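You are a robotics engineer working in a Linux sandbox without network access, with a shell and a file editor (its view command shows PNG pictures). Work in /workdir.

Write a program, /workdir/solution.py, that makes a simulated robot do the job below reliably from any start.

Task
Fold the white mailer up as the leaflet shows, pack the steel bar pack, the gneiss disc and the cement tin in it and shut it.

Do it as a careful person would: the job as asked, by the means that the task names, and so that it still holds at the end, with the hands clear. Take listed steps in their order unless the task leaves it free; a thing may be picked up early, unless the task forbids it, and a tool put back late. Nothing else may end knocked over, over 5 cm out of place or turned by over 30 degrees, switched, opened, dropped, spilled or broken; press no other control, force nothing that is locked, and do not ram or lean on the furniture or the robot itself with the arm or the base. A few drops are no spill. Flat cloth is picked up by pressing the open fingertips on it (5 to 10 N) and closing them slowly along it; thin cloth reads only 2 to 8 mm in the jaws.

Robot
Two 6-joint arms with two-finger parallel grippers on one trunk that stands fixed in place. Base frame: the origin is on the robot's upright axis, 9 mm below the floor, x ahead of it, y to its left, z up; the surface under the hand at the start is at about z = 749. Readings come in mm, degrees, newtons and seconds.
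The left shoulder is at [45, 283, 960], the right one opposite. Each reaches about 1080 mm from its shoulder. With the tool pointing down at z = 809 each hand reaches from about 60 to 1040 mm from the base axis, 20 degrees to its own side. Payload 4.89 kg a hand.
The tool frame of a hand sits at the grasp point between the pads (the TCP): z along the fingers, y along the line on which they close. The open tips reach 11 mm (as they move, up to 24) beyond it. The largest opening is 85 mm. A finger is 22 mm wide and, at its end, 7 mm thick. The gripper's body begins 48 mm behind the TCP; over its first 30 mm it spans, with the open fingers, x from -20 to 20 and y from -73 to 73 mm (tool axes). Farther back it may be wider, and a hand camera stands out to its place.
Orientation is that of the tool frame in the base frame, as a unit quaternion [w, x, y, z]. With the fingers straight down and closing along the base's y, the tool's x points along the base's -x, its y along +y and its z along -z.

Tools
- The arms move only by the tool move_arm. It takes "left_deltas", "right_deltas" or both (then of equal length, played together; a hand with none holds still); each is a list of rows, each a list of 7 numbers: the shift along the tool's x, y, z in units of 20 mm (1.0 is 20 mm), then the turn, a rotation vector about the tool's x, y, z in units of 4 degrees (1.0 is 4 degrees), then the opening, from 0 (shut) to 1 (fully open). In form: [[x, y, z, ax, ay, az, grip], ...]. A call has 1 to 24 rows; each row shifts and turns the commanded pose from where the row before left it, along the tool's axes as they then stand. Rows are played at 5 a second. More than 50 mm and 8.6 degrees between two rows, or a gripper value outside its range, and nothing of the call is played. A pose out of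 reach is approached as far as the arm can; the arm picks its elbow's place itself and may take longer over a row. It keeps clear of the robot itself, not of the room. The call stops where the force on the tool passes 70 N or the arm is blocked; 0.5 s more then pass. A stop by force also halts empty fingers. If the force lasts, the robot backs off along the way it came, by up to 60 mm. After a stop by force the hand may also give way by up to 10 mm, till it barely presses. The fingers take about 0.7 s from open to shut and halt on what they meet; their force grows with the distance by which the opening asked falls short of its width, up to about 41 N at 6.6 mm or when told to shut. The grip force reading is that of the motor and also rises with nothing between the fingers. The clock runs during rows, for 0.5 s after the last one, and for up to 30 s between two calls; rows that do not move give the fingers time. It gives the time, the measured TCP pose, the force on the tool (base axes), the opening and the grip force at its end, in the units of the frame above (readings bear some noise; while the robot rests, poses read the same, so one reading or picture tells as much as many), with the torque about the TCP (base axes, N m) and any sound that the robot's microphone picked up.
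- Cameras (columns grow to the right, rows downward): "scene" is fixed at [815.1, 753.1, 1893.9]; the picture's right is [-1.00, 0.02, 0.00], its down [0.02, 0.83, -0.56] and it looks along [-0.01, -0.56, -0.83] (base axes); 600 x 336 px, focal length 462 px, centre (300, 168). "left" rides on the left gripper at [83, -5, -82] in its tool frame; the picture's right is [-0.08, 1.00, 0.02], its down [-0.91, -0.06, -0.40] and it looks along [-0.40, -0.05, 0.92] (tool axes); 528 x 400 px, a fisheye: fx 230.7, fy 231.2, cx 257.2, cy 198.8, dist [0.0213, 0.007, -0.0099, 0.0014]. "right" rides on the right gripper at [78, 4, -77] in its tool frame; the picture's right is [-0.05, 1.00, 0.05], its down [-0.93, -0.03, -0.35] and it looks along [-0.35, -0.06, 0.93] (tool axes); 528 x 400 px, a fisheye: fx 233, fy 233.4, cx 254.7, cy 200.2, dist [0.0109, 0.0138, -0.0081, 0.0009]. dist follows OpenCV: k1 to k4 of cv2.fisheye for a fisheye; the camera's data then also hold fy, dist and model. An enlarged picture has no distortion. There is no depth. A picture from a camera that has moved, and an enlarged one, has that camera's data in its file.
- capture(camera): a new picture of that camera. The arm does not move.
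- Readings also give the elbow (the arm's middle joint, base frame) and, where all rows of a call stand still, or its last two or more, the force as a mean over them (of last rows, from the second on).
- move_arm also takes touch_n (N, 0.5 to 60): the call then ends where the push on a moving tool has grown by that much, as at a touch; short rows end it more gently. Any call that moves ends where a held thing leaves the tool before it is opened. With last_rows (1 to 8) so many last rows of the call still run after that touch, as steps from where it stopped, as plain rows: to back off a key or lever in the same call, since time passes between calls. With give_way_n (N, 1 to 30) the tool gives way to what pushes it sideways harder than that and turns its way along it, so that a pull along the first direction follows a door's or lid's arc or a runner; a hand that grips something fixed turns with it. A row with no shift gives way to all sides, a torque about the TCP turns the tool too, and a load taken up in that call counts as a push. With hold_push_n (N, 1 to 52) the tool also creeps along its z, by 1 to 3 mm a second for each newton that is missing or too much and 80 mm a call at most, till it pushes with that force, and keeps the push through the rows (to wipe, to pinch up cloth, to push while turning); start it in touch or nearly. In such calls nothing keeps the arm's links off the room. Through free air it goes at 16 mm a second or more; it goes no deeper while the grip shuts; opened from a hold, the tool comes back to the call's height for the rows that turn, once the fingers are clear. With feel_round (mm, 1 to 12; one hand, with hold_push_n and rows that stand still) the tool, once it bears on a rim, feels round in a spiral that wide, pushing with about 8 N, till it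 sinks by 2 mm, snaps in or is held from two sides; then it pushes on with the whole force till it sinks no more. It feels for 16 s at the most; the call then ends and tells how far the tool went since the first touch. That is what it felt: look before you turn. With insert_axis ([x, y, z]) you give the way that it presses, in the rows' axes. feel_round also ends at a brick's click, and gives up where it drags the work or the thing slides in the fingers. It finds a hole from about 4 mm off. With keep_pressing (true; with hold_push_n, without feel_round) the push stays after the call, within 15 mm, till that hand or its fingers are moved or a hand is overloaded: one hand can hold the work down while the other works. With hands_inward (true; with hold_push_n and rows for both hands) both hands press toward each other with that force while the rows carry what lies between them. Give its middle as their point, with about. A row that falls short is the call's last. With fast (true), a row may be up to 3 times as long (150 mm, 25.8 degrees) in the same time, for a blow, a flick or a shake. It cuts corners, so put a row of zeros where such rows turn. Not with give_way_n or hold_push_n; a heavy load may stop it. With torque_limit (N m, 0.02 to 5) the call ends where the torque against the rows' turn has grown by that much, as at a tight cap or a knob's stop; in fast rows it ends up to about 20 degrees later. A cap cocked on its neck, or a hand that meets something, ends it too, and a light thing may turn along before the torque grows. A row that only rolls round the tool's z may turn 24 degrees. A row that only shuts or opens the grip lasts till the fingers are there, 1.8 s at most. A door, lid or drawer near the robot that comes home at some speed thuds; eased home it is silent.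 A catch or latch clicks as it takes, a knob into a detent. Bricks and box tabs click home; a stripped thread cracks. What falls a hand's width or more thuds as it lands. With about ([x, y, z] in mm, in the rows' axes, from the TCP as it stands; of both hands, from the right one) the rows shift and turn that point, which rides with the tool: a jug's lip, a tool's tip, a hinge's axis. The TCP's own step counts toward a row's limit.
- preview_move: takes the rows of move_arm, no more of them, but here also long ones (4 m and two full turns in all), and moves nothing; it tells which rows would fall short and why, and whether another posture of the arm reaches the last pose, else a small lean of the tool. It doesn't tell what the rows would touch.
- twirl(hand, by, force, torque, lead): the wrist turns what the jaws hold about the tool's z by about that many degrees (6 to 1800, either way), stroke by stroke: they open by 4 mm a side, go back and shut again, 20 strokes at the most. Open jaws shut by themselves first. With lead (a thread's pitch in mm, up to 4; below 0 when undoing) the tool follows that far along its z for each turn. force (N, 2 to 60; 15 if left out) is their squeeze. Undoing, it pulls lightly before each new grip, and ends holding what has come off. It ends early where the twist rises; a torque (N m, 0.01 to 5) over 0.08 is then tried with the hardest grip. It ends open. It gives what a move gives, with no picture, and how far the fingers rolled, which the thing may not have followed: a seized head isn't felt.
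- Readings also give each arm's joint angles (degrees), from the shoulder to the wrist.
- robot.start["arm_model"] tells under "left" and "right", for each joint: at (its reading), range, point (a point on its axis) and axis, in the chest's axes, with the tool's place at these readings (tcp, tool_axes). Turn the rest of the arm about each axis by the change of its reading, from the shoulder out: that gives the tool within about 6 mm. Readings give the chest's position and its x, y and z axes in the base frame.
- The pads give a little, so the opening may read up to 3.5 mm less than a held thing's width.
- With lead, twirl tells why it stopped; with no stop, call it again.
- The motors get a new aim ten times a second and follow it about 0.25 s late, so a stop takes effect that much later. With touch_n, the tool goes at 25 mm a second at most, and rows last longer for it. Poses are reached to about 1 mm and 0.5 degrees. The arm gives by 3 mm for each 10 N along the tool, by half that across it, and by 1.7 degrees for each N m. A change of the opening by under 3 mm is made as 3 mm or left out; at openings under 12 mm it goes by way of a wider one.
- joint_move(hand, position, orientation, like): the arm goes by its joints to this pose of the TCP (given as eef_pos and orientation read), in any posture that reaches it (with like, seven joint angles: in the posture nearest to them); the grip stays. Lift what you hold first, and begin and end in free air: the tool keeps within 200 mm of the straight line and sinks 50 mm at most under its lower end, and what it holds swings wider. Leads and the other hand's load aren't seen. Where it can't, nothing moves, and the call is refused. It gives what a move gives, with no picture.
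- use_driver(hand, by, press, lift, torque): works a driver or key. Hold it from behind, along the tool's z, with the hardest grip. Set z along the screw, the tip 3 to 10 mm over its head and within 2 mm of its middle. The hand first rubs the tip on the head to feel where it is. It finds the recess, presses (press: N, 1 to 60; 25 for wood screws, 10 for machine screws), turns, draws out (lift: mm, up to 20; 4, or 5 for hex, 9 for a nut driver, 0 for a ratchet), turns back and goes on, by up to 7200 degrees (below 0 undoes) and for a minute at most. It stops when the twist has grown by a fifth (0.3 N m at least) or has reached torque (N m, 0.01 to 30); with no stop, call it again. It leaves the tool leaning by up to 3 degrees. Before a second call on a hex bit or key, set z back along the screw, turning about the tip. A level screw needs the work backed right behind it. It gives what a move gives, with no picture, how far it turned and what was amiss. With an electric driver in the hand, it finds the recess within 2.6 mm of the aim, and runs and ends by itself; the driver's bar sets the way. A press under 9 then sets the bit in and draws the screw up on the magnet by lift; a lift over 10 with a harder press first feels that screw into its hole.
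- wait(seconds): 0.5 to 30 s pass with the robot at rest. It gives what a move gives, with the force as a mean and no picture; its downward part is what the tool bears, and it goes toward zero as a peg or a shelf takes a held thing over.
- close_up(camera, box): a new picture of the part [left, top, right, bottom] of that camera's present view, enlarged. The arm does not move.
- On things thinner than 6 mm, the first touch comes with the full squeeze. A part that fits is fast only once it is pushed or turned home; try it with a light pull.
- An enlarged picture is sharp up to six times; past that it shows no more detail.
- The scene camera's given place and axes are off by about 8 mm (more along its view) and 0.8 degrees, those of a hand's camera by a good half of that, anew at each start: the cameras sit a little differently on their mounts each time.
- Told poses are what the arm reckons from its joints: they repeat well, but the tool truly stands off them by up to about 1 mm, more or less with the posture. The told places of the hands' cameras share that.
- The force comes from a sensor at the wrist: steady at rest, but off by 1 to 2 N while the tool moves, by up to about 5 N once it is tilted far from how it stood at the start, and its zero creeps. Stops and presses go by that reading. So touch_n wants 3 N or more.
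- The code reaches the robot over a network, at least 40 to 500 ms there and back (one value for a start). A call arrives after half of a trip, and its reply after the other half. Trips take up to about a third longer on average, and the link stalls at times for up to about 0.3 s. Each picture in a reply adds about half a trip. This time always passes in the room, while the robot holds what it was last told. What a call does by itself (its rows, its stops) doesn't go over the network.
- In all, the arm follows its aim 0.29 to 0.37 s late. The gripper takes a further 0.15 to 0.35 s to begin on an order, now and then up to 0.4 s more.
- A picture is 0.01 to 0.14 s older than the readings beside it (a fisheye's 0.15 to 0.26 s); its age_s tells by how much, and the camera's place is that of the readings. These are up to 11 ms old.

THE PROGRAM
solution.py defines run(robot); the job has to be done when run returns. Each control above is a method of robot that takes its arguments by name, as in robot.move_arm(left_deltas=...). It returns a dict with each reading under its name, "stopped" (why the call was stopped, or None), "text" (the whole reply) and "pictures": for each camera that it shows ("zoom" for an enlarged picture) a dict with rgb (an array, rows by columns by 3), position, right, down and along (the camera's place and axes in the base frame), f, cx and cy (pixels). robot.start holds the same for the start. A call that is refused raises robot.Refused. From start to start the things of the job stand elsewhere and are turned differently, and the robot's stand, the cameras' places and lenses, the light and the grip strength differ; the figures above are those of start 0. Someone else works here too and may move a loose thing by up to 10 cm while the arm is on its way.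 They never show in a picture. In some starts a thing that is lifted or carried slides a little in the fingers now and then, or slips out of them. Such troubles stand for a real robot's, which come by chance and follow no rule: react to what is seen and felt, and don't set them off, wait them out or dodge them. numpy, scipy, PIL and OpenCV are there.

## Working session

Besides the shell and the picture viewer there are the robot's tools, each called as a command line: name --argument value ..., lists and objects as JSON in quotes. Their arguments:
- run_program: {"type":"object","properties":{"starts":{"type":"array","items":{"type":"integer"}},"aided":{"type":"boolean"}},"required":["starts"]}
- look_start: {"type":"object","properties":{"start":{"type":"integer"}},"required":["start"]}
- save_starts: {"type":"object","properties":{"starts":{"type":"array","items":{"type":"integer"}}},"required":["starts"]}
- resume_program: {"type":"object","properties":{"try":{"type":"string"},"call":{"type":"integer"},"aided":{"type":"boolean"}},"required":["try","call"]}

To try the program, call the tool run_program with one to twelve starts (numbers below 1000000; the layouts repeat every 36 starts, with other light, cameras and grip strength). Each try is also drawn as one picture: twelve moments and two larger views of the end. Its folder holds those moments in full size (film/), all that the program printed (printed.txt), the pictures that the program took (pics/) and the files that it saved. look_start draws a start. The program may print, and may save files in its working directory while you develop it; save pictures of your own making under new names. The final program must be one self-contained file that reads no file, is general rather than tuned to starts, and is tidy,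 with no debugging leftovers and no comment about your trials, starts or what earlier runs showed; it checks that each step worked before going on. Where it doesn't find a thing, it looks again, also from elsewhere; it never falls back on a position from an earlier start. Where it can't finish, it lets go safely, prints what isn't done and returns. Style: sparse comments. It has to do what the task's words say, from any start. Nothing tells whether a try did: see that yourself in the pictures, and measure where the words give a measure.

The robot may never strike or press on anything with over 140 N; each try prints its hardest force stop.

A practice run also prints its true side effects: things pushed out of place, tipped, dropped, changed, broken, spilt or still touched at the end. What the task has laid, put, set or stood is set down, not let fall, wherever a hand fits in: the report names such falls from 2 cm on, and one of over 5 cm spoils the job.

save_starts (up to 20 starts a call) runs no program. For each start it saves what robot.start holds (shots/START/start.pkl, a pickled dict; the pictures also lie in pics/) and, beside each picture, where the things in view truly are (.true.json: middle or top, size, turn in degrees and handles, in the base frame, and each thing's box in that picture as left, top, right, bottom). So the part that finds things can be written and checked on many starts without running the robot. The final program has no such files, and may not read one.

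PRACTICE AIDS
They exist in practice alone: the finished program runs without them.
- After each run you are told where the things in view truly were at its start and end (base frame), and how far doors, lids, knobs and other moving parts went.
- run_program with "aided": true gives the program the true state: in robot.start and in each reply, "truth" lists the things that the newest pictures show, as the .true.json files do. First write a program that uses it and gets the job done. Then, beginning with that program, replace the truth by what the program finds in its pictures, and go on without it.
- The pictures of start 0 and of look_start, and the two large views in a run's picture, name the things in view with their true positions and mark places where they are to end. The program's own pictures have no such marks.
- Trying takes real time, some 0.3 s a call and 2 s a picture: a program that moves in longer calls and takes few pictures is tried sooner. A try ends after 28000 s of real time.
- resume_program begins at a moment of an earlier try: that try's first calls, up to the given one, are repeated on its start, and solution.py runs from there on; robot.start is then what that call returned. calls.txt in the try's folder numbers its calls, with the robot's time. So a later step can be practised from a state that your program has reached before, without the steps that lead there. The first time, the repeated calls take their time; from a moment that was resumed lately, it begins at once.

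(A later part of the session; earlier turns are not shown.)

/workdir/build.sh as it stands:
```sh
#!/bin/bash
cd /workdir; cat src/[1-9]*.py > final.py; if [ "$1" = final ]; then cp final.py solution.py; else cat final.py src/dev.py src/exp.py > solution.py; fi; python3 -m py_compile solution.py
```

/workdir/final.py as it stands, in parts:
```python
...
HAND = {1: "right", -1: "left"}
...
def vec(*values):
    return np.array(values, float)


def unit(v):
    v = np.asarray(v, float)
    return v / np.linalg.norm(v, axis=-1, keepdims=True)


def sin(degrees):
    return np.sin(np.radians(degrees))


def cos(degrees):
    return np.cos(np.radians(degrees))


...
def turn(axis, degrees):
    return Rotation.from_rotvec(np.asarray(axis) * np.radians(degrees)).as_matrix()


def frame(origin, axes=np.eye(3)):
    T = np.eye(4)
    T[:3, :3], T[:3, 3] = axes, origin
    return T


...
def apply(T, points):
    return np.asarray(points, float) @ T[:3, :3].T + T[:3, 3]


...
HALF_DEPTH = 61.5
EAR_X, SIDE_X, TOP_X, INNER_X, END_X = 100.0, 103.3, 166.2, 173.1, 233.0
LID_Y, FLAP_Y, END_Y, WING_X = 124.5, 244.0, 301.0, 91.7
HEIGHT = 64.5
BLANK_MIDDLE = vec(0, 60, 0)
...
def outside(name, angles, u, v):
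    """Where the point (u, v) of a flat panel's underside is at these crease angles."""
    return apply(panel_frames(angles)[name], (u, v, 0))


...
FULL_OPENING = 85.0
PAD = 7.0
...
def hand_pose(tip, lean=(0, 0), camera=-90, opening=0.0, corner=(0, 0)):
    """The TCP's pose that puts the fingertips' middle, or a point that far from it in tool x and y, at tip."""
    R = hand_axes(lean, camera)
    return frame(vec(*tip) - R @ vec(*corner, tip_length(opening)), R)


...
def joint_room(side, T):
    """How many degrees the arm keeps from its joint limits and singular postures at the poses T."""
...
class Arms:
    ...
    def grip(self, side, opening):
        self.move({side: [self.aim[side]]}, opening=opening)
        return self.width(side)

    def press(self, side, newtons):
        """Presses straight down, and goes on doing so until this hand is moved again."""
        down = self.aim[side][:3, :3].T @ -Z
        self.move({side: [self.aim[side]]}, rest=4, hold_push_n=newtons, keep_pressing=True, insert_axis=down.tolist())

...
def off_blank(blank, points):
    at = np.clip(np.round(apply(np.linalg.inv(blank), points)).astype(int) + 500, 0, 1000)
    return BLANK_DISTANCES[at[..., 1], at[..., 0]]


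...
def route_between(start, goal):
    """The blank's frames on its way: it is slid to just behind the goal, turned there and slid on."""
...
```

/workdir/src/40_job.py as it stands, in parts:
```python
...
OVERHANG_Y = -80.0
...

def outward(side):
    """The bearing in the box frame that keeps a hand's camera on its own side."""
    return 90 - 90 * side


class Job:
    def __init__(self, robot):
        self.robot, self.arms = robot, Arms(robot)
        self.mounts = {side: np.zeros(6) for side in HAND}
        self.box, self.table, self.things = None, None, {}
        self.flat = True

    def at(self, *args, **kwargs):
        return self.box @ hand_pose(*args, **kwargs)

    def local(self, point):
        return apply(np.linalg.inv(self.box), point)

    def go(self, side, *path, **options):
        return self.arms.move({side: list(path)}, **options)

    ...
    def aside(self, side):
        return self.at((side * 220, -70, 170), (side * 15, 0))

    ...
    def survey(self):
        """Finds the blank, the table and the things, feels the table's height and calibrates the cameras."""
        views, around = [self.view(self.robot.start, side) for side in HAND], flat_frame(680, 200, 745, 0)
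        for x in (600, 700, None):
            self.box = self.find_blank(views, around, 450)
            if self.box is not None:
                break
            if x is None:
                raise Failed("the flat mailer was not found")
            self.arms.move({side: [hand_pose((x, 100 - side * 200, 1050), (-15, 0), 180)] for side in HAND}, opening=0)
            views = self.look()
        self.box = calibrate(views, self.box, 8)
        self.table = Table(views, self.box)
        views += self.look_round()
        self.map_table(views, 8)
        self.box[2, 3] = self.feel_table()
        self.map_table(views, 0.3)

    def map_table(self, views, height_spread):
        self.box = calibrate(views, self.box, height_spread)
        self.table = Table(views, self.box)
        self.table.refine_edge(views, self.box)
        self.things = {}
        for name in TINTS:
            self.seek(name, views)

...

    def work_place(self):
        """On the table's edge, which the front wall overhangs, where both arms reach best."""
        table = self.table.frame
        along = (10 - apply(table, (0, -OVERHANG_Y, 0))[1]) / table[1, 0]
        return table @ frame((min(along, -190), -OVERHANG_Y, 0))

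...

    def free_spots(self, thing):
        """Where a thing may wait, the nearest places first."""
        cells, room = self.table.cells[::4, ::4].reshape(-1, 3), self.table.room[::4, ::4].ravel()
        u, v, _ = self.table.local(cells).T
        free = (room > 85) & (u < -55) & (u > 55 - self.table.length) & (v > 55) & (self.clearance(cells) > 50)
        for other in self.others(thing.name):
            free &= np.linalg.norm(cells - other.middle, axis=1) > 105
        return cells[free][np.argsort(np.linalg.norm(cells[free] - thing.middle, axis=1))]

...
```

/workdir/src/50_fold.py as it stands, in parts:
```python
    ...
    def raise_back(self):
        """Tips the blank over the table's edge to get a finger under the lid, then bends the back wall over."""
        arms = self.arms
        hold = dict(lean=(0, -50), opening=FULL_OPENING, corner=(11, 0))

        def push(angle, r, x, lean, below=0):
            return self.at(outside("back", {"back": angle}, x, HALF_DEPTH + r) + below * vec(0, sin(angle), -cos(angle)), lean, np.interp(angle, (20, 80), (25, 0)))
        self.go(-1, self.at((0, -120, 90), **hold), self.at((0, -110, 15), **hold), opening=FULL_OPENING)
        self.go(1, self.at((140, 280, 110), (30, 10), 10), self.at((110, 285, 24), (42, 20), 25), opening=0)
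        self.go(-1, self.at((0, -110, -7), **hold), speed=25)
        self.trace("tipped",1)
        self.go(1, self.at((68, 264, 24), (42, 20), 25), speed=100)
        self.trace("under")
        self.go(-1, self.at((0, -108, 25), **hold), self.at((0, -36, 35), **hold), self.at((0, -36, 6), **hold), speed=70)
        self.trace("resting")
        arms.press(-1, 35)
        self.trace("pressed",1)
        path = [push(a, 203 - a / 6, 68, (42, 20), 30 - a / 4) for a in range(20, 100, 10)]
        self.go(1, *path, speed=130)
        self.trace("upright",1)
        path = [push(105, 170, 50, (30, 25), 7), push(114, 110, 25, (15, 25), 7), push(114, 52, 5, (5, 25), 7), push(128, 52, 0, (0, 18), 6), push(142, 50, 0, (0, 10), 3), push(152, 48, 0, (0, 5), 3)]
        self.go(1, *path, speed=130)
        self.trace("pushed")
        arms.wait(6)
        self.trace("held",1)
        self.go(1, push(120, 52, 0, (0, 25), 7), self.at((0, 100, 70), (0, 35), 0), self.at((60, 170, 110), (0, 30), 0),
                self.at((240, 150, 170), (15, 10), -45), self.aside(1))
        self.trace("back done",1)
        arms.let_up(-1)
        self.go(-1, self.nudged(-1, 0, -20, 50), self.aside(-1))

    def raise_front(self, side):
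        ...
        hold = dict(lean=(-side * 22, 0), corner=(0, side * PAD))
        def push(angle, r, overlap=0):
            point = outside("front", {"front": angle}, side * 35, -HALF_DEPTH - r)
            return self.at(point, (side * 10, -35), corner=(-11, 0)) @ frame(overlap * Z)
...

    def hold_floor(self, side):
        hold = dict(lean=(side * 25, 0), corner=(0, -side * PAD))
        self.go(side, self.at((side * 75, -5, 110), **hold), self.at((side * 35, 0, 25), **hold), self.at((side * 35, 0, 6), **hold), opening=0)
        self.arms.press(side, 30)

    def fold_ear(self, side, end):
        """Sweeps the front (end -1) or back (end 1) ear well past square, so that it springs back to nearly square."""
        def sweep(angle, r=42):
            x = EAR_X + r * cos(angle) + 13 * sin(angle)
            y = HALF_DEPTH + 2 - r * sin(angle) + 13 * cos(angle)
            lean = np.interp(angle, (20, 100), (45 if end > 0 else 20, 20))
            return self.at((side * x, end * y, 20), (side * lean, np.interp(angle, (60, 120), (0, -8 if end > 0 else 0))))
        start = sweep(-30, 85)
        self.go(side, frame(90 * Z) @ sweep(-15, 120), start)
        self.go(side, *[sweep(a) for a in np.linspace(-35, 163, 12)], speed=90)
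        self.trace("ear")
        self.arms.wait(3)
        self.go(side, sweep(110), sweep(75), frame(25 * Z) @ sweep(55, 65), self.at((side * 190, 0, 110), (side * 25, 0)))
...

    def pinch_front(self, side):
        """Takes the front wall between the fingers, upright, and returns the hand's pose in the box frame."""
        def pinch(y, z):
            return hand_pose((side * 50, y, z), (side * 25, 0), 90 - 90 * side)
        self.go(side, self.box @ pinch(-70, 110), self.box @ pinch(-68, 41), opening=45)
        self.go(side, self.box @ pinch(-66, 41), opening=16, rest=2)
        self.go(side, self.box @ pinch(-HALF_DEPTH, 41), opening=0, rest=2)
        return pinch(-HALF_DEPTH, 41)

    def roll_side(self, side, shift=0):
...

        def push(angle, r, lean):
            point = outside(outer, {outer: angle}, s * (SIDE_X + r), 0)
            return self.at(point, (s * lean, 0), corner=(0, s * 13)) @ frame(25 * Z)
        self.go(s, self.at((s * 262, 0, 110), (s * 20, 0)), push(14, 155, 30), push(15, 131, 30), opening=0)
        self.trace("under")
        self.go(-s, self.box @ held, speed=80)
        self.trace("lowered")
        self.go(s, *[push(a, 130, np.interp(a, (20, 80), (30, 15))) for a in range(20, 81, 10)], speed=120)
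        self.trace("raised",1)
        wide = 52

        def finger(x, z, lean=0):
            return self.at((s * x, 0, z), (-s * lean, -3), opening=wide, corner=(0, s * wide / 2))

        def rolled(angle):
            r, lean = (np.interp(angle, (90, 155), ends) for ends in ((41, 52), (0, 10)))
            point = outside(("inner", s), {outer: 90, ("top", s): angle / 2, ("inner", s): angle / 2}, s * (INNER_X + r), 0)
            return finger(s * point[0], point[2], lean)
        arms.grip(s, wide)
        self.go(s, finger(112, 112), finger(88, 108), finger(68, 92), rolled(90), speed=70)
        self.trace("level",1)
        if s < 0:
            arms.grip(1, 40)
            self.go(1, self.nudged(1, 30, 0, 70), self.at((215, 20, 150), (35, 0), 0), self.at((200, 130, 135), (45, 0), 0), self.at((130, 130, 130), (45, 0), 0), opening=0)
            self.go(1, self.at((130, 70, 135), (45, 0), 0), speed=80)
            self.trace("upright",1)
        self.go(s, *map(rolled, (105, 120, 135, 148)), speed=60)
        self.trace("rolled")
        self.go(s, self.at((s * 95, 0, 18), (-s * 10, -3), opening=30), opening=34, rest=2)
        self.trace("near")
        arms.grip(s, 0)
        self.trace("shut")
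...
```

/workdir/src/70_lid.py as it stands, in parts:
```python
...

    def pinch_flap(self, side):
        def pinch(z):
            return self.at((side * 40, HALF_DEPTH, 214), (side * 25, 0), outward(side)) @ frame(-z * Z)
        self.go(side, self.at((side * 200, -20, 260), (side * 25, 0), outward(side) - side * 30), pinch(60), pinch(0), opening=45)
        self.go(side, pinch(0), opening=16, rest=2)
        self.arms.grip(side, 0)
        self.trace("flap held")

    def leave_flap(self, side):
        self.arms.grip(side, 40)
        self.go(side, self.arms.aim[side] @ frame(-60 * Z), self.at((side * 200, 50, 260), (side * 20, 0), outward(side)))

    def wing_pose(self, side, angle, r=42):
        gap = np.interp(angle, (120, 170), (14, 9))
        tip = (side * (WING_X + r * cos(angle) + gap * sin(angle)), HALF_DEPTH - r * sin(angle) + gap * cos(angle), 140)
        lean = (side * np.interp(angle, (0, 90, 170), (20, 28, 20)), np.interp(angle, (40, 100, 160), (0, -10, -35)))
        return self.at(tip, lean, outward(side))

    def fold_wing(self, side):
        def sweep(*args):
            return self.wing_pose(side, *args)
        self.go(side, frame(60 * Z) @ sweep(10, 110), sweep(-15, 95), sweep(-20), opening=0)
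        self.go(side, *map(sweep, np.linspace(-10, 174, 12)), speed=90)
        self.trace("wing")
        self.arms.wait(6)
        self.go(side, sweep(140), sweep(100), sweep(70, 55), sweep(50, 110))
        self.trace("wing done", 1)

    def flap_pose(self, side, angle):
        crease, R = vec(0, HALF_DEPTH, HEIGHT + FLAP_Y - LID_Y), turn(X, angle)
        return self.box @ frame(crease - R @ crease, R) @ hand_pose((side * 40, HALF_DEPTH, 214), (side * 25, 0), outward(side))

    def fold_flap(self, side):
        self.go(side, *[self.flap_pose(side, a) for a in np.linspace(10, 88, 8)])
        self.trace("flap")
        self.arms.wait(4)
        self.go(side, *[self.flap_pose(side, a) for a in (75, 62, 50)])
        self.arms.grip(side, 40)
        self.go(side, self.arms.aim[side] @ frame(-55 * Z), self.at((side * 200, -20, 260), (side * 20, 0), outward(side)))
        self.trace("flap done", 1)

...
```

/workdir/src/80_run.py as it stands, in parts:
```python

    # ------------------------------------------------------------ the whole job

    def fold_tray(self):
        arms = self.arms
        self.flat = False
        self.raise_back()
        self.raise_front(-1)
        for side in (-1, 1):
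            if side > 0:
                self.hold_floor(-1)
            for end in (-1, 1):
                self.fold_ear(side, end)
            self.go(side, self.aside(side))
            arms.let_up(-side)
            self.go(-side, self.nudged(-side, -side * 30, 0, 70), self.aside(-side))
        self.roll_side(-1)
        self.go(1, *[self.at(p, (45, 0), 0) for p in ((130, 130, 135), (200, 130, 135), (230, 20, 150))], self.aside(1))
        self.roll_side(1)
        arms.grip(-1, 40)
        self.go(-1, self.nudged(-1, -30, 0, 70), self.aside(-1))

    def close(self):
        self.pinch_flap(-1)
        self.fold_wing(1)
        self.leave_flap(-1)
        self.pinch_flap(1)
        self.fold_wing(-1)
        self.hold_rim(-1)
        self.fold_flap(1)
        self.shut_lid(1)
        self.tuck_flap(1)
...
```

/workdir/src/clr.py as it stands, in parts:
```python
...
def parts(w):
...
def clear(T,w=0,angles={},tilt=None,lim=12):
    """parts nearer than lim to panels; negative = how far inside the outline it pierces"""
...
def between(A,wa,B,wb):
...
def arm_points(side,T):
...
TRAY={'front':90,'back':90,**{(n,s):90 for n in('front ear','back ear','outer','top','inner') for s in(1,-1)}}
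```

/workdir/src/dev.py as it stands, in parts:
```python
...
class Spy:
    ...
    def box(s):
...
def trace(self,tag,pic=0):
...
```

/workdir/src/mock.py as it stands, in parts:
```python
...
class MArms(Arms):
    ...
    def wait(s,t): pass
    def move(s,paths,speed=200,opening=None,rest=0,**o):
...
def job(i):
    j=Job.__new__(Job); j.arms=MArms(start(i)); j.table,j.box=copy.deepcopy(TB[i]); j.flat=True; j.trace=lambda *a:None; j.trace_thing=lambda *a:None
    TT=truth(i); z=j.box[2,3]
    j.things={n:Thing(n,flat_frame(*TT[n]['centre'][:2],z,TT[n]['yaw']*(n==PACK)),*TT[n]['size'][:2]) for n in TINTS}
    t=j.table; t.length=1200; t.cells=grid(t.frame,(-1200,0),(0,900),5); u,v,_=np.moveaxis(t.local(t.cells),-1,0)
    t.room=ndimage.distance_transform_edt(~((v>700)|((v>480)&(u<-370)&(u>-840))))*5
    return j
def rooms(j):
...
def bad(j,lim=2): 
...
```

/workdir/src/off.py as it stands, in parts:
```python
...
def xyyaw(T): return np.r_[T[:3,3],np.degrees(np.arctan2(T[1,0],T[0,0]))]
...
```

View /workdir/pics/m.png

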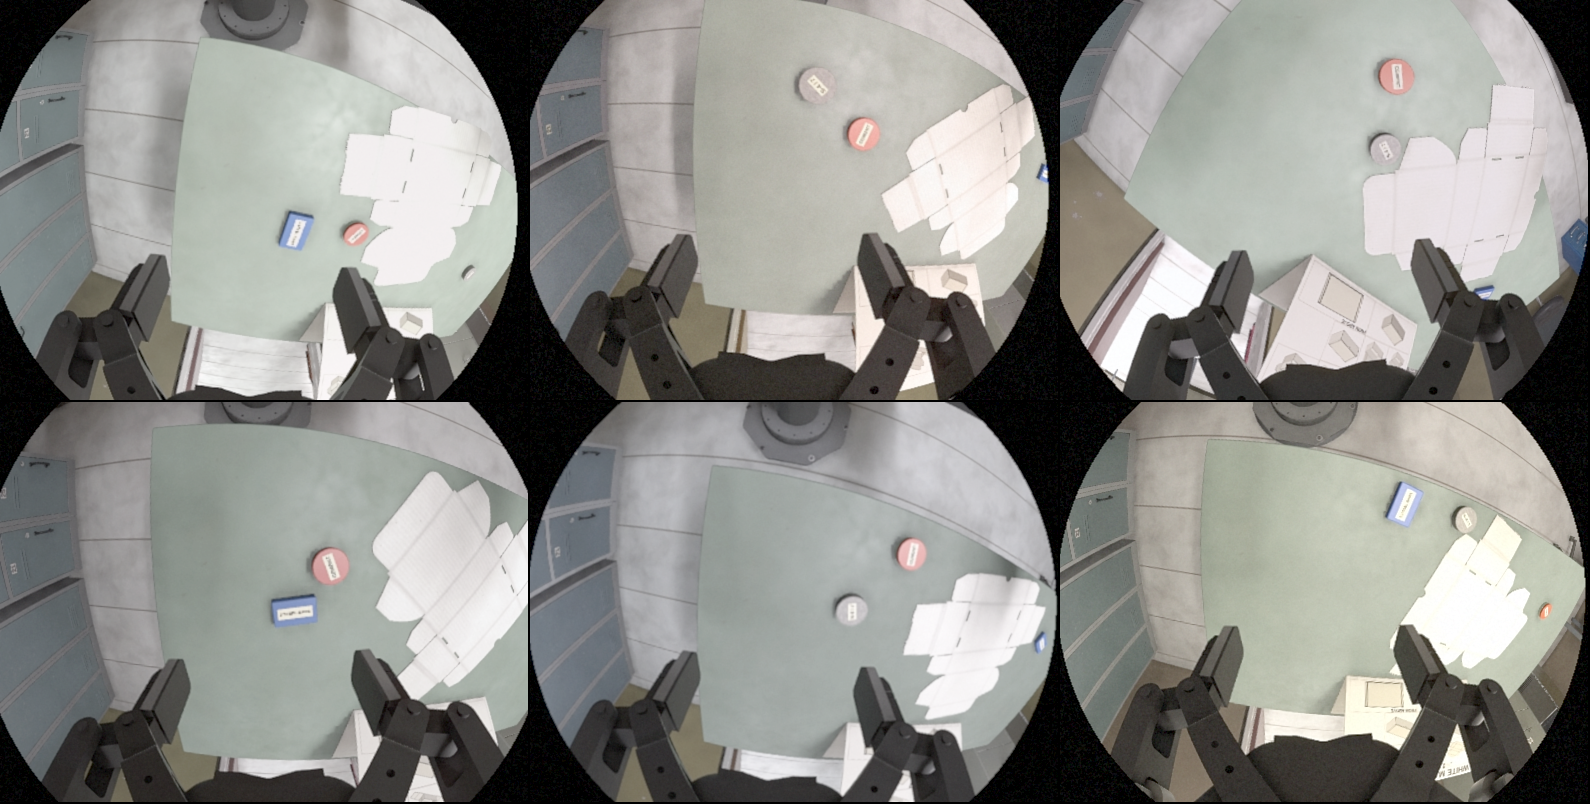

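```bash
cd /workdir
python3 - <<'E'
import re
p='/workdir/src/50_fold.py'; s=open(p).read()
s=s.replace('''        hold = dict(lean=(0, -50), opening=FULL_OPENING, corner=(11, 0))
''','''        hold = dict(lean=(0, -50), opening=FULL_OPENING, corner=(11, 0))
        upright = dict(opening=FULL_OPENING, corner=(-11, 0))
''')
s=s.replace("self.go(-1, self.at((0, -120, 90), **hold), self.at((0, -110, 15), **hold), opening=FULL_OPENING)","self.go(-1, self.at((0, -110, 90), **upright), self.at((0, -110, 15), **upright), opening=FULL_OPENING)")
s=s.replace("self.at((0, -110, -7), **hold)","self.at((0, -110, -8), **upright)")
s=s.replace("self.at((0, -108, 25), **hold), self.at((0, -36, 35), **hold)","self.at((0, -108, 30), **upright), self.at((0, -36, 40), **hold)")
s=s.replace(", push(142, 50, 0, (0, 10), 3), push(152, 48, 0, (0, 5), 3)]",", push(142, 50, 0, (0, 10), 3), push(150, 48, 0, (0, 5), 3)]")
a=s.index("        def push(angle, r, overlap=0):"); b=s.index("    def hold_floor")
s=s[:a]+'''
        def push(angle, r=50, depth=0):
            return self.box @ front_pose(side, angle, r, depth)
        arms.move({-side: [self.at((-side * 70, 0, 110), **hold), self.at((-side * 35, 14, 30), **hold), self.at((-side * 35, 14, 6), **hold)],
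                   side: [frame(70 * Z) @ push(0, 72), push(0, 70), push(-3, 66, 20)]}, opening=0)
        arms.press(-side, 35)
        self.go(side, *[push(a, 61, 20) for a in range(0, 70, 10)], *[push(a, 50, 6) for a in np.linspace(75, 150, 8)], speed=90)
        self.trace("pushed")
        arms.wait(6)
        self.trace("held",1)
        self.go(side, push(110, 52, 6), push(70, 62), self.at((side * 60, -130, 110), (0, -15), outward(side)), self.aside(side))
        self.trace("front done")

'''+s[b:]
a=s.index("        def sweep(angle, r=42):"); b=s.index("    def pinch_front")
s=s[:a]+'''        def sweep(angle, r=42):
            return self.box @ ear_pose(side, end, angle, r)
        self.go(side, frame(70 * Z) @ sweep(0, 105), sweep(-28, 88), opening=0)
        self.go(side, sweep(-35, 50), sweep(0, 47), *map(sweep, np.linspace(18, 163, 9)), speed=90)
        self.trace("ear")
        self.arms.wait(3)
        self.go(side, sweep(110), sweep(75), frame(25 * Z) @ sweep(55, 65), self.at((side * 190, 0, 110), (side * 25, 0)))
        self.trace("ear done")

'''+s[b:]
s=s.replace('''        def push(angle, r, lean):
            point = outside(outer, {outer: angle}, s * (SIDE_X + r), 0)
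            return self.at(point, (s * lean, 0), corner=(0, s * 13)) @ frame(25 * Z)
        self.go(s, self.at((s * 262, 0, 110), (s * 20, 0)), push(14, 155, 30), push(15, 131, 30), opening=0)
''','''        def push(angle, r):
            return self.box @ side_pose(s, angle, r)
        self.go(s, self.at((s * 262, 0, 110), (s * 15, 0)), push(14, 150), push(15, 131), opening=0)
''')
s=s.replace("push(a, 130, np.interp(a, (20, 80), (30, 15)))","push(a, 130)")
open(p,'w').write(s)
open('/workdir/src/39_poses.py','w').write('''

# ---------------------------------------------------------------- hand poses in the box frame

def outward(side):
    """The bearing that keeps a hand's camera on its own side."""
    return 90 - 90 * side


def front_pose(side, angle, r, depth):
    """The back of the shut fingers, that far from their tips, against the front wall at r from its crease."""
    point = outside("front", {"front": angle}, side * 40, -HALF_DEPTH - r)
    lean = (side * np.interp(angle, (60, 120), (8, 18)), np.interp(angle, (70, 120), (-22, -30)))
    return hand_pose(point, lean, outward(side), corner=(0, -side * 13)) @ frame(depth * Z)


def ear_pose(side, end, angle, r):
    """The shut fingers behind an ear. At the back the hand starts out leaning, to pass under the lid's wing."""
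    x = EAR_X + r * cos(angle) + 13 * sin(angle)
    y = HALF_DEPTH + 2 - r * sin(angle) + 13 * cos(angle)
    ducked = np.interp(angle, (20, 100), (1, 0)) * (end > 0)
    lean = (side * (20 + 15 * ducked), -8 * (end > 0) - 10 * ducked)
    return hand_pose((side * x, end * y + 8 * ducked, 20), lean, side * 60 * ducked - 90)


def side_pose(side, angle, r):
    """The back of the shut fingers under the edge of a side panel."""
    point = outside(("outer", side), {("outer", side): angle}, side * (SIDE_X + r), 0)
    lean = side * vec(np.interp(angle, (20, 80), (30, 15)), np.interp(angle, (20, 80), (14, 0)))
    return hand_pose(point, lean, corner=(0, side * 13)) @ frame(25 * Z)


def wing_pose(side, angle, r):
    gap = np.interp(angle, (120, 170), (14, 9))
    tip = (side * (WING_X + r * cos(angle) + gap * sin(angle)), HALF_DEPTH - r * sin(angle) + gap * cos(angle), 140)
    lean = (side * np.interp(angle, (0, 90, 170), (20, 28, 20)), np.interp(angle, (100, 160), (-10, -35)))
    return hand_pose(tip, lean, outward(side))
''')
p='/workdir/src/40_job.py'; s=open(p).read()
a=s.index("def outward"); b=s.index("class Job")
s=s[:a]+s[b:]
open(p,'w').write(s)
p='/workdir/src/70_lid.py'; s=open(p).read()
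a=s.index("    def wing_pose"); b=s.index("    def fold_wing")
s=s[:a]+s[b:]
s=s.replace('''        def sweep(*args):
            return self.wing_pose(side, *args)
        self.go(side, frame(60 * Z) @ sweep(10, 110), sweep(-15, 95), sweep(-20), opening=0)''','''        def sweep(angle, r=42):
            return self.box @ wing_pose(side, angle, r)
        self.go(side, frame(60 * Z) @ sweep(20, 110), sweep(-14, 85), sweep(-22), opening=0)''')
s=s.replace("self.at((side * 200, 50, 260), (side * 20, 0), outward(side)))","self.at((side * 200, 20, 260), (side * 20, -5), outward(side)))")
open(p,'w').write(s)
p='/workdir/src/80_run.py'; s=open(p).read()
s=s.replace("self.go(1, *[self.at(p, (45, 0), 0) for p in ((130, 130, 135), (200, 130, 135), (230, 20, 150))], self.aside(1))","self.go(1, self.at((130, 130, 135), (45, 0), 0), self.at((195, 130, 140), (30, 0), 0), self.at((205, 20, 150), (25, 0), 0), self.aside(1))")
open(p,'w').write(s)
E
sed -i 's/self.at((215, 20, 150), (35, 0), 0), self.at((200, 130, 135), (45, 0), 0)/self.at((205, 20, 150), (25, 0), 0), self.at((195, 130, 140), (30, 0), 0)/' src/50_fold.py
./build.sh; cat >> src/mock.py <<'E'
import clr
GP={w:np.concatenate([p[::7] for p in clr.parts(w).values()]) for w in(0,)}
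def plate(j):
    R={}
    for n,l,P,moved in j.arms.rec:
        for h in moved:
            for T in P[h]:
                if T[0,3]<480:
                    p=apply(T,GP[0]); d=np.hypot(np.maximum(p[:,0]-175,0),np.maximum(p[:,2]-797,0)).min()
                    if d==0: d=np.maximum(p[:,0]-175,p[:,2]-797).min()
                    k='%s:%d%s'%(n[:9],l,HAND[h][0]); R[k]=min(R.get(k,99),d)
    return ' '.join('%s/plate %.0f'%(k,R[k]) for k in sorted(R,key=R.get) if R[k]<25)
E
cat > /tmp/m.py <<'E'
import sys; sys.path[:0]=['/workdir/src']
from mock import *
for i,dus in ((14,(160,200,240)),(12,(40,80,120)),(33,(-40,0,)),(20,(-60,0)),(18,(-60,0)),(29,(0,40)),(27,(0,)),(35,(0,40))):
    j=job(i); W=j.work_place(); u0=j.table.local(W[:3,3])[0]; o=[]
    print('%2d'%i,'yaw %.0f u %.0f'%(xyyaw(W)[3],u0),W[:2,3],j.table.local(vec(0,0,0)))
    for du in dus:
        j.box=W@frame(du*X); j.arms.aim={h:j.aside(h) for h in HAND}; j.arms.rec=[]
        j.fold_tray(); j.close()
        print('   ',du,j.box[:2,3],bad(j,4)[:330],plate(j))
E
python3 /tmp/m.py; cat > /tmp/c.py <<'E'
import sys; sys.path[:0]=['/workdir/src']
from clr import *
for s in(-1,):
  H=hand_pose((-s*35,14,3),lean=(-s*22,0),corner=(0,s*PAD))
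  for a,r,d in [(0,70,0),(-3,66,20),(0,61,20),(30,61,20),(60,61,20),(75,50,6),(100,50,6),(125,50,6),(145,50,6)]:
    T=front_pose(s,a,r,d); print(a,clear(T,0,{'front':max(a,0),'back':80},lim=6),between(T,0,H,0))
  for a,r in [(-28,88),(-35,50),(0,47),(18,42),(40,42),(60,42),(90,42),(120,42),(160,42)]:
    print(a,clear(ear_pose(s,1,a,r),0,{'front':80,'back':76,('back ear',s):max(a,-8),('front ear',s):90},lim=10))
  for a,r in [(-14,85),(-22,42),(0,42),(40,42)]: print(a,clear(wing_pose(s,a,r),0,{**TRAY,('wing',s):max(a,0)},lim=12))
E
python3 /tmp/c.py
```

```text
14 yaw -144 u -633 [736.  10.] [ -35. -349. -739.]
    160 [607. -85.] roll_side:1143r/near 1 pinch_fla:1241l/far 3 leave_fla:1248l/far 4 
    200 [ 575. -109.] roll_side:1143r/near -5 fold_ear:1114r/near -1 roll_side:1147r/near -1 
    240 [ 543. -133.] roll_side:1143r/near -10 fold_ear:1114r/near -8 roll_side:1147r/near -7 fold_ear:1118r/near 2 roll_side:1164r/near 2 fold_ear:1115r/near 3 
12 yaw -140 u -504 [654.  10.] [   4. -332. -734.]
    40 [623. -16.]  
    80 [592. -41.] roll_side:1143r/near 3 
    120 [562. -67.] roll_side:1143r/near -3 roll_side:1147r/near 1 fold_ear:1114r/near 1 
33 yaw -140 u -396 [561.  10.] [  40. -273. -736.]
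    -40 [592.  36.]  
    0 [561.  10.] roll_side:1143r/near 3 
20 yaw -139 u -356 [506.  10.] [  31. -246. -734.]
    -60 [551.  50.]  
    0 [506.  10.] roll_side:1143r/near -5 roll_side:1147r/near -1 fold_ear:1114r/near 1 fold_flap:1265r/swing 3 
18 yaw -122 u -290 [487.  10.] [ -20. -326. -746.]
    -60 [519.  61.]  
    0 [487.  10.] roll_side:1143r/near 1 fold_ear:1114r/near 2 
29 yaw -100 u -190 [408. 123.] [  -1. -302. -741.]
    0 [408. 123.] raise_fro:1095l/near -10 raise_fro:1098l/near -7 raise_fro:1102l/near -4 raise_bac:1087l/near -2 fold_ear:1114l/near 2 fold_ear:1115l/near 3 raise_fro:1095l/plate 13 raise_bac:1067l/plate 14 raise_fro:1098l/plate 24
    40 [401.  84.] raise_fro:1095l/near -4 raise_fro:1098l/near -1 raise_fro:1102l/near 0 fold_ear:1114l/near 2 raise_bac:1087l/near 2 fold_ear:1115l/near 3 raise_fro:1095l/plate 9 raise_bac:1067l/plate 11 raise_fro:1098l/plate 17 raise_bac:1071l/plate 25
27 yaw -101 u -190 [424.  25.] [ -86. -331. -734.]
    0 [424.  25.] fold_ear:1114r/near 2 raise_fro:1095l/plate 25
35 yaw -99 u -190 [428.  80.] [ -45. -330. -733.]
    0 [428.  80.] raise_fro:1095l/near -1 raise_fro:1098l/near 2 
    40 [421.  40.] fold_ear:1114r/near 4 raise_fro:1095l/plate 20 raise_bac:1067l/plate 23
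0  (np.float64(82.0), 'link+1', 'cam')
-3 bak+1/front 4, link-1/table 2 (np.float64(78.0), 'link+1', 'cam')
0 pad+1/front 4, bak+1/front -2 (np.float64(76.0), 'link+1', 'cam')
30 pad+1/front 5, bak+1/front -2 (np.float64(72.0), 'link+1', 'cam')
60 pad+1/front 5, bak+1/front -3 (np.float64(67.0), 'conn', 'cam')
75 pad+1/front 5, bak+1/front -13 (np.float64(70.0), 'conn', 'cam')
100 pad+1/front 0, bak+1/front -14, pad-1/front 6 (np.float64(64.0), 'link+1', 'link+1')
125 pad+1/front -29, bak+1/front -18, pad-1/front -31 (np.float64(54.0), 'link+1', 'link+1')
145 pad+1/front -27, bak+1/front -19, pad-1/front -31, bak-1/front -29 (np.float64(50.0), 'link+1', 'link+1')
-28 
-35 pad-1/back ear-1 9, bak-1/back ear-1 4, link-1/back ear-1 2, conn/wing-1 6
0 pad+1/back ear-1 6, pad-1/back ear-1 -2, bak-1/back ear-1 -11
18 pad+1/back ear-1 8, pad-1/back ear-1 1, bak-1/back ear-1 -13, link-1/back ear-1 7
40 pad+1/outer-1 10, pad-1/back ear-1 7, bak-1/back ear-1 1, link-1/back ear-1 7
60 pad-1/back ear-1 6, bak-1/back ear-1 1, link-1/back ear-1 9
90 pad-1/back ear-1 4, bak-1/back ear-1 1
120 pad+1/back ear-1 7, link+1/front ear-1 9, pad-1/back ear-1 2, bak-1/back ear-1 2, link-1/front ear-1 9
160 pad+1/back ear-1 4, pad-1/back ear-1 2, bak-1/back ear-1 6
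-14 
-22 bak-1/wing-1 9
0 pad+1/wing-1 8, pad-1/wing-1 1, bak-1/wing-1 -16
40 pad+1/wing-1 6, pad-1/wing-1 0, bak-1/wing-1 -6
```

```bash
cd /workdir && python3 - <<'E'
p='/workdir/src/39_poses.py'; s=open(p).read()
a=s.index("def front_pose"); b=s.index("def ear_pose")
s=s[:a]+'''def front_pose(side, angle, r):
    """The shut fingers under the front wall, r from its crease: first their back, later their tips."""
    point = outside("front", {"front": angle}, side * 40, -HALF_DEPTH - r)
    lean = (side * np.interp(angle, (60, 120), (8, 12)), np.interp(angle, (70, 120), (-22, -30)))
    thickness, depth = np.interp(angle, (100, 125), (13, PAD)), np.interp(angle, (60, 75, 100, 125), (20, 6, 6, 0))
    return hand_pose(point, lean, outward(side), corner=(0, -side * thickness)) @ frame(depth * Z)


'''+s[b:]
s+='''

def flap_pose(side, angle, back=0):
    """The fingers on both faces of the flap, with the lid upright."""
    crease, R = vec(0, HALF_DEPTH, HEIGHT + FLAP_Y - LID_Y), turn(X, angle)
    upright = hand_pose((side * 40, HALF_DEPTH, 214), (side * 25, 0), outward(side))
    return frame(crease - R @ crease, R) @ upright @ frame(-back * Z)


def working_room(places):
    """The least room that the arms' joints have in the hardest poses, with the box frame at these places."""
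    rooms = [np.maximum(*(joint_room(side, places @ front_pose(side, 0, 72)) for side in HAND))]
    for side in HAND:
        poses = (ear_pose(side, 1, -28, 88), ear_pose(side, -1, -28, 88), ear_pose(side, 1, 0, 105), side_pose(side, 14, 150),
                 wing_pose(side, -14, 85), flap_pose(side, 0, 55), flap_pose(side, 88 * (side > 0)))
        rooms += [joint_room(side, places @ pose) for pose in poses]
    return np.min(rooms, axis=0)
'''
open(p,'w').write(s)
p='/workdir/src/50_fold.py'; s=open(p).read()
s=s.replace('''        def push(angle, r=50, depth=0):
            return self.box @ front_pose(side, angle, r, depth)''','''        def push(angle, r=50):
            return self.box @ front_pose(side, angle, r)''')
s=s.replace("side: [frame(70 * Z) @ push(0, 72), push(0, 70), push(-3, 66, 20)]}","side: [frame(80 * Z) @ push(0, 76), frame(15 * Z) @ push(0, 76), push(-2, 68)]}")
s=s.replace("*[push(a, 61, 20) for a in range(0, 70, 10)], *[push(a, 50, 6) for a in np.linspace(75, 150, 8)]","*[push(a, 61) for a in range(0, 70, 10)], *map(push, np.linspace(75, 150, 8))")
s=s.replace("push(110, 52, 6), push(70, 62)","push(110, 52), push(75, 62)")
open(p,'w').write(s)
p='/workdir/src/70_lid.py'; s=open(p).read()
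a=s.index("        def pinch(z):"); b=s.index('        self.trace("flap held")')
s=s[:a]+'''        pinch = self.box @ flap_pose(side, 0)
        self.go(side, self.above(side), pinch @ frame(-55 * Z), pinch, opening=45)
        self.go(side, pinch, opening=16, rest=2)
        self.arms.grip(side, 0)
'''+s[b:]
s=s.replace("    def pinch_flap",'''    def above(self, side):
        return self.at((side * 200, -10, 260), (side * 20, -5), outward(side))

    def pinch_flap''')
s=s.replace("self.go(side, self.arms.aim[side] @ frame(-60 * Z), self.at((side * 200, 20, 260), (side * 20, -5), outward(side)))","self.go(side, self.arms.aim[side] @ frame(-55 * Z), self.above(side))")
a=s.index("    def flap_pose"); b=s.index("    def fold_flap")
s=s[:a]+s[b:]
s=s.replace("self.flap_pose(side, a)","self.box @ flap_pose(side, a)")
s=s.replace('''        self.arms.grip(side, 40)
        self.go(side, self.arms.aim[side] @ frame(-55 * Z), self.at((side * 200, -20, 260), (side * 20, 0), outward(side)))
''','''        self.leave_flap(side)
''')
open(p,'w').write(s)

p='/workdir/src/40_job.py'; s=open(p).read()
a=s.index("    def work_place"); b=s.index("    def free_spots")
s=s[:a]+'''    def choose_station(self):
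        """How far along the table's edge the arms have most room."""
        stations = np.arange(-800, -149, 5.0)
        room = working_room(np.array([self.table.frame @ frame((u, -OVERHANG_Y, 0)) for u in stations]))
        return stations[np.argmax(ndimage.minimum_filter1d(room, 9))]

    def work_place(self):
        """On the table's edge, which the front wall overhangs."""
        return self.table.frame @ frame((self.station, -OVERHANG_Y, 0))

    def clearance(self, points):
        """How far the points are from where the mailer and the hands will pass."""
        goal = self.work_place()
        x, y, _ = np.moveaxis(apply(np.linalg.inv(goal), points), -1, 0)
        if not self.flat:
            return np.maximum(abs(x) - 180, y - 240)
        zones = [np.maximum(abs(x) - 300, y - 170), np.maximum(abs(x - 60) - 240, y - np.where(x > 60, 390, 340))]
        return np.minimum.reduce(zones + [off_blank(blank, points) - min(2 * i, 25) for i, blank in enumerate(route_between(self.box, goal))])

'''+s[b:]
s=s.replace("        self.map_table(views, 0.3)\n","        self.map_table(views, 0.3)\n        self.station = self.choose_station()\n")
s=s.replace("self.box, self.table, self.things = None, None, {}","self.box, self.table, self.station, self.things = None, None, None, {}")
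open(p,'w').write(s)
p='/workdir/src/80_run.py'; s=open(p).read()
s=s.replace('''        self.raise_front(-1)
        for side in (-1, 1):
            if side > 0:
                self.hold_floor(-1)
''','''        first = -1 if joint_room(-1, self.box @ front_pose(-1, 0, 72)) > 4 else 1
        self.raise_front(first)
        for side in (first, -first):
            if side != first:
                self.hold_floor(first)
''')
open(p,'w').write(s)
E
sed -i 's/^    return j$/    j.station=j.choose_station(); return j/' src/mock.py; ./build.sh; cat > /tmp/m.py <<'E'
import sys; sys.path[:0]=['/workdir/src']
from mock import *
for i in range(36):
    j=job(i); W=j.work_place()
    j.box=W; j.arms.aim={h:j.aside(h) for h in HAND}; j.arms.rec=[]
    j.fold_tray(); j.close()
    print('%2d'%i,'yaw %.0f u %.0f'%(xyyaw(W)[3],j.station),W[:2,3],'%.0f'%working_room(W),'R' if joint_room(-1, W @ front_pose(-1, 0, 72))<=4 else '',bad(j,4)[:330],plate(j))
E
python3 /tmp/m.py
```

```text
 0 yaw -133 u -535 [658.  52.] 19   
 1 yaw -135 u -610 [677. 134.] 12   
 2 yaw -98 u -580 [502. 405.] 29 R raise_bac:1108r/far -142 raise_bac:1104r/far -70 shut_lid:1317r/far -51 shut_lid:1319r/far -34 tuck_flap:1336r/far -31 tuck_flap:1339r/far -17 raise_bac:1112l/near -9 raise_bac:1094r/far -6 raise_bac:1096l/near -5 raise_bac:1111l/near -4 raise_bac:1098l/near -1 raise_bac:1101r/far -0 tuck_flap:1341r/far 1 tuck_flap:1343r/far 3 
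 3 yaw -133 u -530 [644.  63.] 17   
 4 yaw -124 u -540 [617. 125.] 23   
 5 yaw -128 u -535 [624. 100.] 19   
 6 yaw -136 u -580 [670. 100.] 12   
 7 yaw -97 u -530 [489. 419.] 29 R raise_bac:1108r/far -147 raise_bac:1104r/far -75 shut_lid:1317r/far -57 shut_lid:1319r/far -40 tuck_flap:1336r/far -38 tuck_flap:1339r/far -24 raise_bac:1112l/near -13 raise_bac:1094r/far -9 raise_bac:1096l/near -8 raise_bac:1111l/near -6 tuck_flap:1341r/far -5 raise_bac:1101r/far -4 raise_bac:1098l/near -4 tuck_flap:1343r/far - 
 8 yaw -138 u -530 [669. 110.] 9   
 9 yaw -123 u -490 [602. 138.] 22   
10 yaw -121 u -485 [581. 155.] 23   
11 yaw -127 u -510 [617. 111.] 20   
12 yaw -140 u -490 [643.   1.] 13   
13 yaw -127 u -515 [627. 107.] 21   
14 yaw -144 u -470 [605. -87.] 0  roll_side:1168r/near 1 
15 yaw -103 u -550 [542. 366.] 33 R raise_bac:1108r/far -124 raise_bac:1104r/far -53 shut_lid:1317r/far -34 shut_lid:1319r/far -18 tuck_flap:1336r/far -17 tuck_flap:1339r/far -3 raise_bac:1112l/near -1 raise_bac:1096l/near 3 raise_bac:1111l/near 4 
16 yaw -126 u -545 [617. 113.] 21   
17 yaw -132 u -575 [642.  71.] 17   
18 yaw -122 u -455 [576. 149.] 20   
19 yaw -128 u -525 [629.  94.] 20   
20 yaw -139 u -580 [674. 158.] 7   
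21 yaw -124 u -450 [582. 144.] 20   
22 yaw -130 u -530 [649.  75.] 20   
23 yaw -128 u -560 [636.  91.] 21   
24 yaw -139 u -565 [666. 108.] 9   
25 yaw -124 u -445 [585. 141.] 20   
26 yaw -123 u -515 [600. 136.] 22   
27 yaw -101 u -580 [497. 408.] 30 R raise_bac:1108r/far -127 raise_bac:1104r/far -61 shut_lid:1317r/far -39 tuck_flap:1336r/far -28 shut_lid:1319r/far -24 tuck_flap:1339r/far -15 raise_bac:1112l/near -10 raise_bac:1096l/near -6 raise_bac:1111l/near -4 raise_bac:1098l/near -1 tuck_flap:1341r/far 1 tuck_flap:1343r/far 3 
28 yaw -97 u -550 [476. 430.] 28 R raise_bac:1108r/far -148 raise_bac:1104r/far -78 shut_lid:1317r/far -58 shut_lid:1319r/far -42 tuck_flap:1336r/far -41 tuck_flap:1339r/far -27 raise_bac:1112l/near -16 raise_bac:1096l/near -10 raise_bac:1112l/pitch -10 tuck_flap:1341r/far -9 raise_bac:1094r/far -9 raise_bac:1111l/near -9 tuck_flap:1343r/far -7 raise_bac:1098l/ne 
29 yaw -100 u -500 [459. 429.] 28 R raise_bac:1108r/far -124 raise_bac:1104r/far -61 shut_lid:1317r/far -39 tuck_flap:1336r/far -32 raise_bac:1112l/pitch -27 shut_lid:1319r/far -25 raise_bac:1112l/near -20 tuck_flap:1339r/far -19 raise_bac:1096l/near -14 raise_bac:1111l/pitch -13 raise_bac:1111l/near -13 raise_bac:1096l/pitch -13 raise_bac:1098l/pitch -12 raise_ba 
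30 yaw -105 u -475 [546. 316.] 32 R raise_bac:1108r/far -81 raise_bac:1104r/far -11 raise_bac:1112l/near 2 
31 yaw -121 u -430 [584. 155.] 23   
32 yaw -128 u -520 [639.  91.] 21   
33 yaw -140 u -525 [660.  93.] 8   
34 yaw -136 u -530 [669.  82.] 14   
35 yaw -99 u -535 [481. 420.] 29 R raise_bac:1108r/far -134 raise_bac:1104r/far -67 shut_lid:1317r/far -45 tuck_flap:1336r/far -32 shut_lid:1319r/far -29 tuck_flap:1339r/far -19 raise_bac:1112l/near -14 raise_bac:1096l/near -9 raise_bac:1111l/near -7 raise_bac:1098l/near -3 tuck_flap:1341r/far -2 raise_bac:1096l/pitch -1 raise_bac:1098l/pitch -1 tuck_flap:1343r/f 
```

```bash
cd /workdir && python3 - <<'E'
p='/workdir/src/39_poses.py'; s=open(p).read()
s=s.replace('''def front_pose(''','''def back_pose(angle, r, x, lean, gap):
    """The right hand's shut fingers, a gap under the back wall and lid at r from the wall's crease."""
    point = outside("back", {"back": angle}, x, HALF_DEPTH + r) + gap * vec(0, sin(angle), -cos(angle))
    return hand_pose(point, lean, np.interp(angle, (20, 80), (25, 0)))


def floor_pose(y, z):
    """The open fingers on the floor, with the hand low enough for the lid to swing over it."""
    return hand_pose((0, y, z), (0, -50), opening=FULL_OPENING, corner=(11, 0))


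def front_pose(''')
s=s.replace('''for side in HAND))]
    for side''','''for side in HAND)),
             joint_room(1, places @ back_pose(114, 52, 0, (0, 30), 7)), joint_room(-1, places @ floor_pose(-56, 55))]
    for side''')
open(p,'w').write(s)
p='/workdir/src/50_fold.py'; s=open(p).read()
a=s.index("        hold = dict(lean=(0, -50)"); b=s.index("        self.go(-1, self.at((0, -110, 90)")
s=s[:a]+'''        upright = dict(opening=FULL_OPENING, corner=(-11, 0))

        def push(*args):
            return self.box @ back_pose(*args)
'''+s[b:]
s=s.replace("self.at((0, -36, 40), **hold), self.at((0, -36, 6), **hold)","self.box @ floor_pose(-36, 40), self.box @ floor_pose(-36, 6)")
s=s.replace("self.at((0, 100, 70), (0, 35), 0), self.at((60, 170, 110), (0, 30), 0),\n                self.at((240, 150, 170), (15, 10), -45)","self.at((10, 100, 70), (5, 32), 0), self.at((90, 160, 110), (15, 22), 0),\n                self.at((240, 150, 170), (15, 10), -45)")
open(p,'w').write(s)
p='/workdir/src/40_job.py'; s=open(p).read()
s=s.replace('''        return stations[np.argmax(ndimage.minimum_filter1d(room, 9))]''','''        way = abs(stations - self.table.local(apply(self.box, BLANK_MIDDLE))[0])
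        return stations[np.argmax(np.minimum(ndimage.minimum_filter1d(room, 9), 15) - way / 500)]''')
s=s.replace("How far along the table's edge the arms have most room.","The nearest place along the table's edge where the arms have good room.")
open(p,'w').write(s)
E
cat >> src/mock.py <<'E'
def stand(j,lim=45):
    R={}; n=unit([0,-250,190]); up=unit([0,190,250])
    def d(p):
        q=j.table.local(p)-(0,490,0); a=q@up; 
        return np.sqrt(np.maximum(abs(q[:,0]+605)-235,0)**2+np.maximum(abs(a-160)-160,0)**2+np.maximum(q@n,0)**2).min()
    for f,l,P,moved in j.arms.rec:
        for h in moved:
            for T in P[h]:
                m=min([d(apply(T,GP[0][::5]))]+[d(np.linspace(a,b,8))-r for a,b,r in clr.arm_points(h,T).values()])
                k='%s:%d%s'%(f[:9],l,HAND[h][0]); R[k]=min(R.get(k,99),m)
    return ' '.join('%s/stand %.0f'%(k,R[k]) for k in sorted(R,key=R.get) if R[k]<lim)
def armarm(j,lim=25):
    R={}
    for f,l,P,moved in j.arms.rec:
        for A,B in zip(P[1],P[-1]):
            m=clr.armarm(np.eye(4),A,B); k='%s:%d/%s-%s'%(f[:9],l,*m[1:]); R[k]=min(R.get(k,99),m[0])
    return ' '.join('%s %.0f'%(k,R[k]) for k in sorted(R,key=R.get) if R[k]<lim)
E
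./build.sh; sed -i 's/plate(j))/plate(j),stand(j),armarm(j))/' /tmp/m.py; time python3 /tmp/m.py
```

```text
 0 yaw -133 u -555 [672.  66.] 19     
 1 yaw -135 u -610 [677. 134.] 12     
 2 yaw -98 u -290 [461. 118.] 9 R    
 3 yaw -133 u -585 [682. 104.] 17     
 4 yaw -124 u -580 [639. 158.] 22     
 5 yaw -128 u -505 [606.  77.] 18     
 6 yaw -136 u -580 [670. 100.] 12     
 7 yaw -97 u -235 [452. 126.] 7 R raise_bac:1124l/near 3   
 8 yaw -138 u -530 [669. 110.] 9     
 9 yaw -123 u -530 [624. 172.] 21     
10 yaw -121 u -530 [604. 194.] 17     
11 yaw -127 u -565 [650. 155.] 19     
12 yaw -140 u -490 [643.   1.] 13     
13 yaw -127 u -555 [651. 139.] 21     
14 yaw -144 u -470 [605. -87.] 0  roll_side:1180r/near 1   
15 yaw -103 u -265 [481.  88.] 15 R    
16 yaw -126 u -595 [647. 154.] 20     
17 yaw -132 u -560 [632.  60.] 17     
18 yaw -122 u -510 [605. 196.] 17     
19 yaw -128 u -580 [664. 137.] 19     
20 yaw -139 u -580 [674. 158.] 7     
21 yaw -124 u -505 [613. 190.] 18     
22 yaw -130 u -585 [684. 117.] 20     
23 yaw -128 u -585 [652. 110.] 21     
24 yaw -139 u -565 [666. 108.] 9     
25 yaw -124 u -500 [616. 186.] 19     
26 yaw -123 u -535 [611. 153.] 21     
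27 yaw -101 u -280 [441. 113.] 8 R raise_bac:1124l/near 3   
28 yaw -97 u -255 [441. 137.] 5 R raise_bac:1124l/near 1   
29 yaw -100 u -200 [409. 133.] 3 R raise_bac:1124l/near -3 fold_ear:1151l/near 3 fold_ear:1152l/near 3 raise_fro:1132r/plate 2 raise_fro:1135r/plate 12 raise_bac:1104l/plate 16  
30 yaw -105 u -240 [485.  89.] 15 R    
31 yaw -121 u -470 [604. 189.] 17     
32 yaw -128 u -570 [670. 130.] 21     
33 yaw -140 u -525 [660.  93.] 8     
34 yaw -136 u -530 [669.  82.] 14     
35 yaw -99 u -245 [436. 134.] 6 R raise_bac:1124l/near -0 raise_fro:1132r/plate 23  
real	0m48.565s
user	0m48.679s
sys	0m0.080s
```

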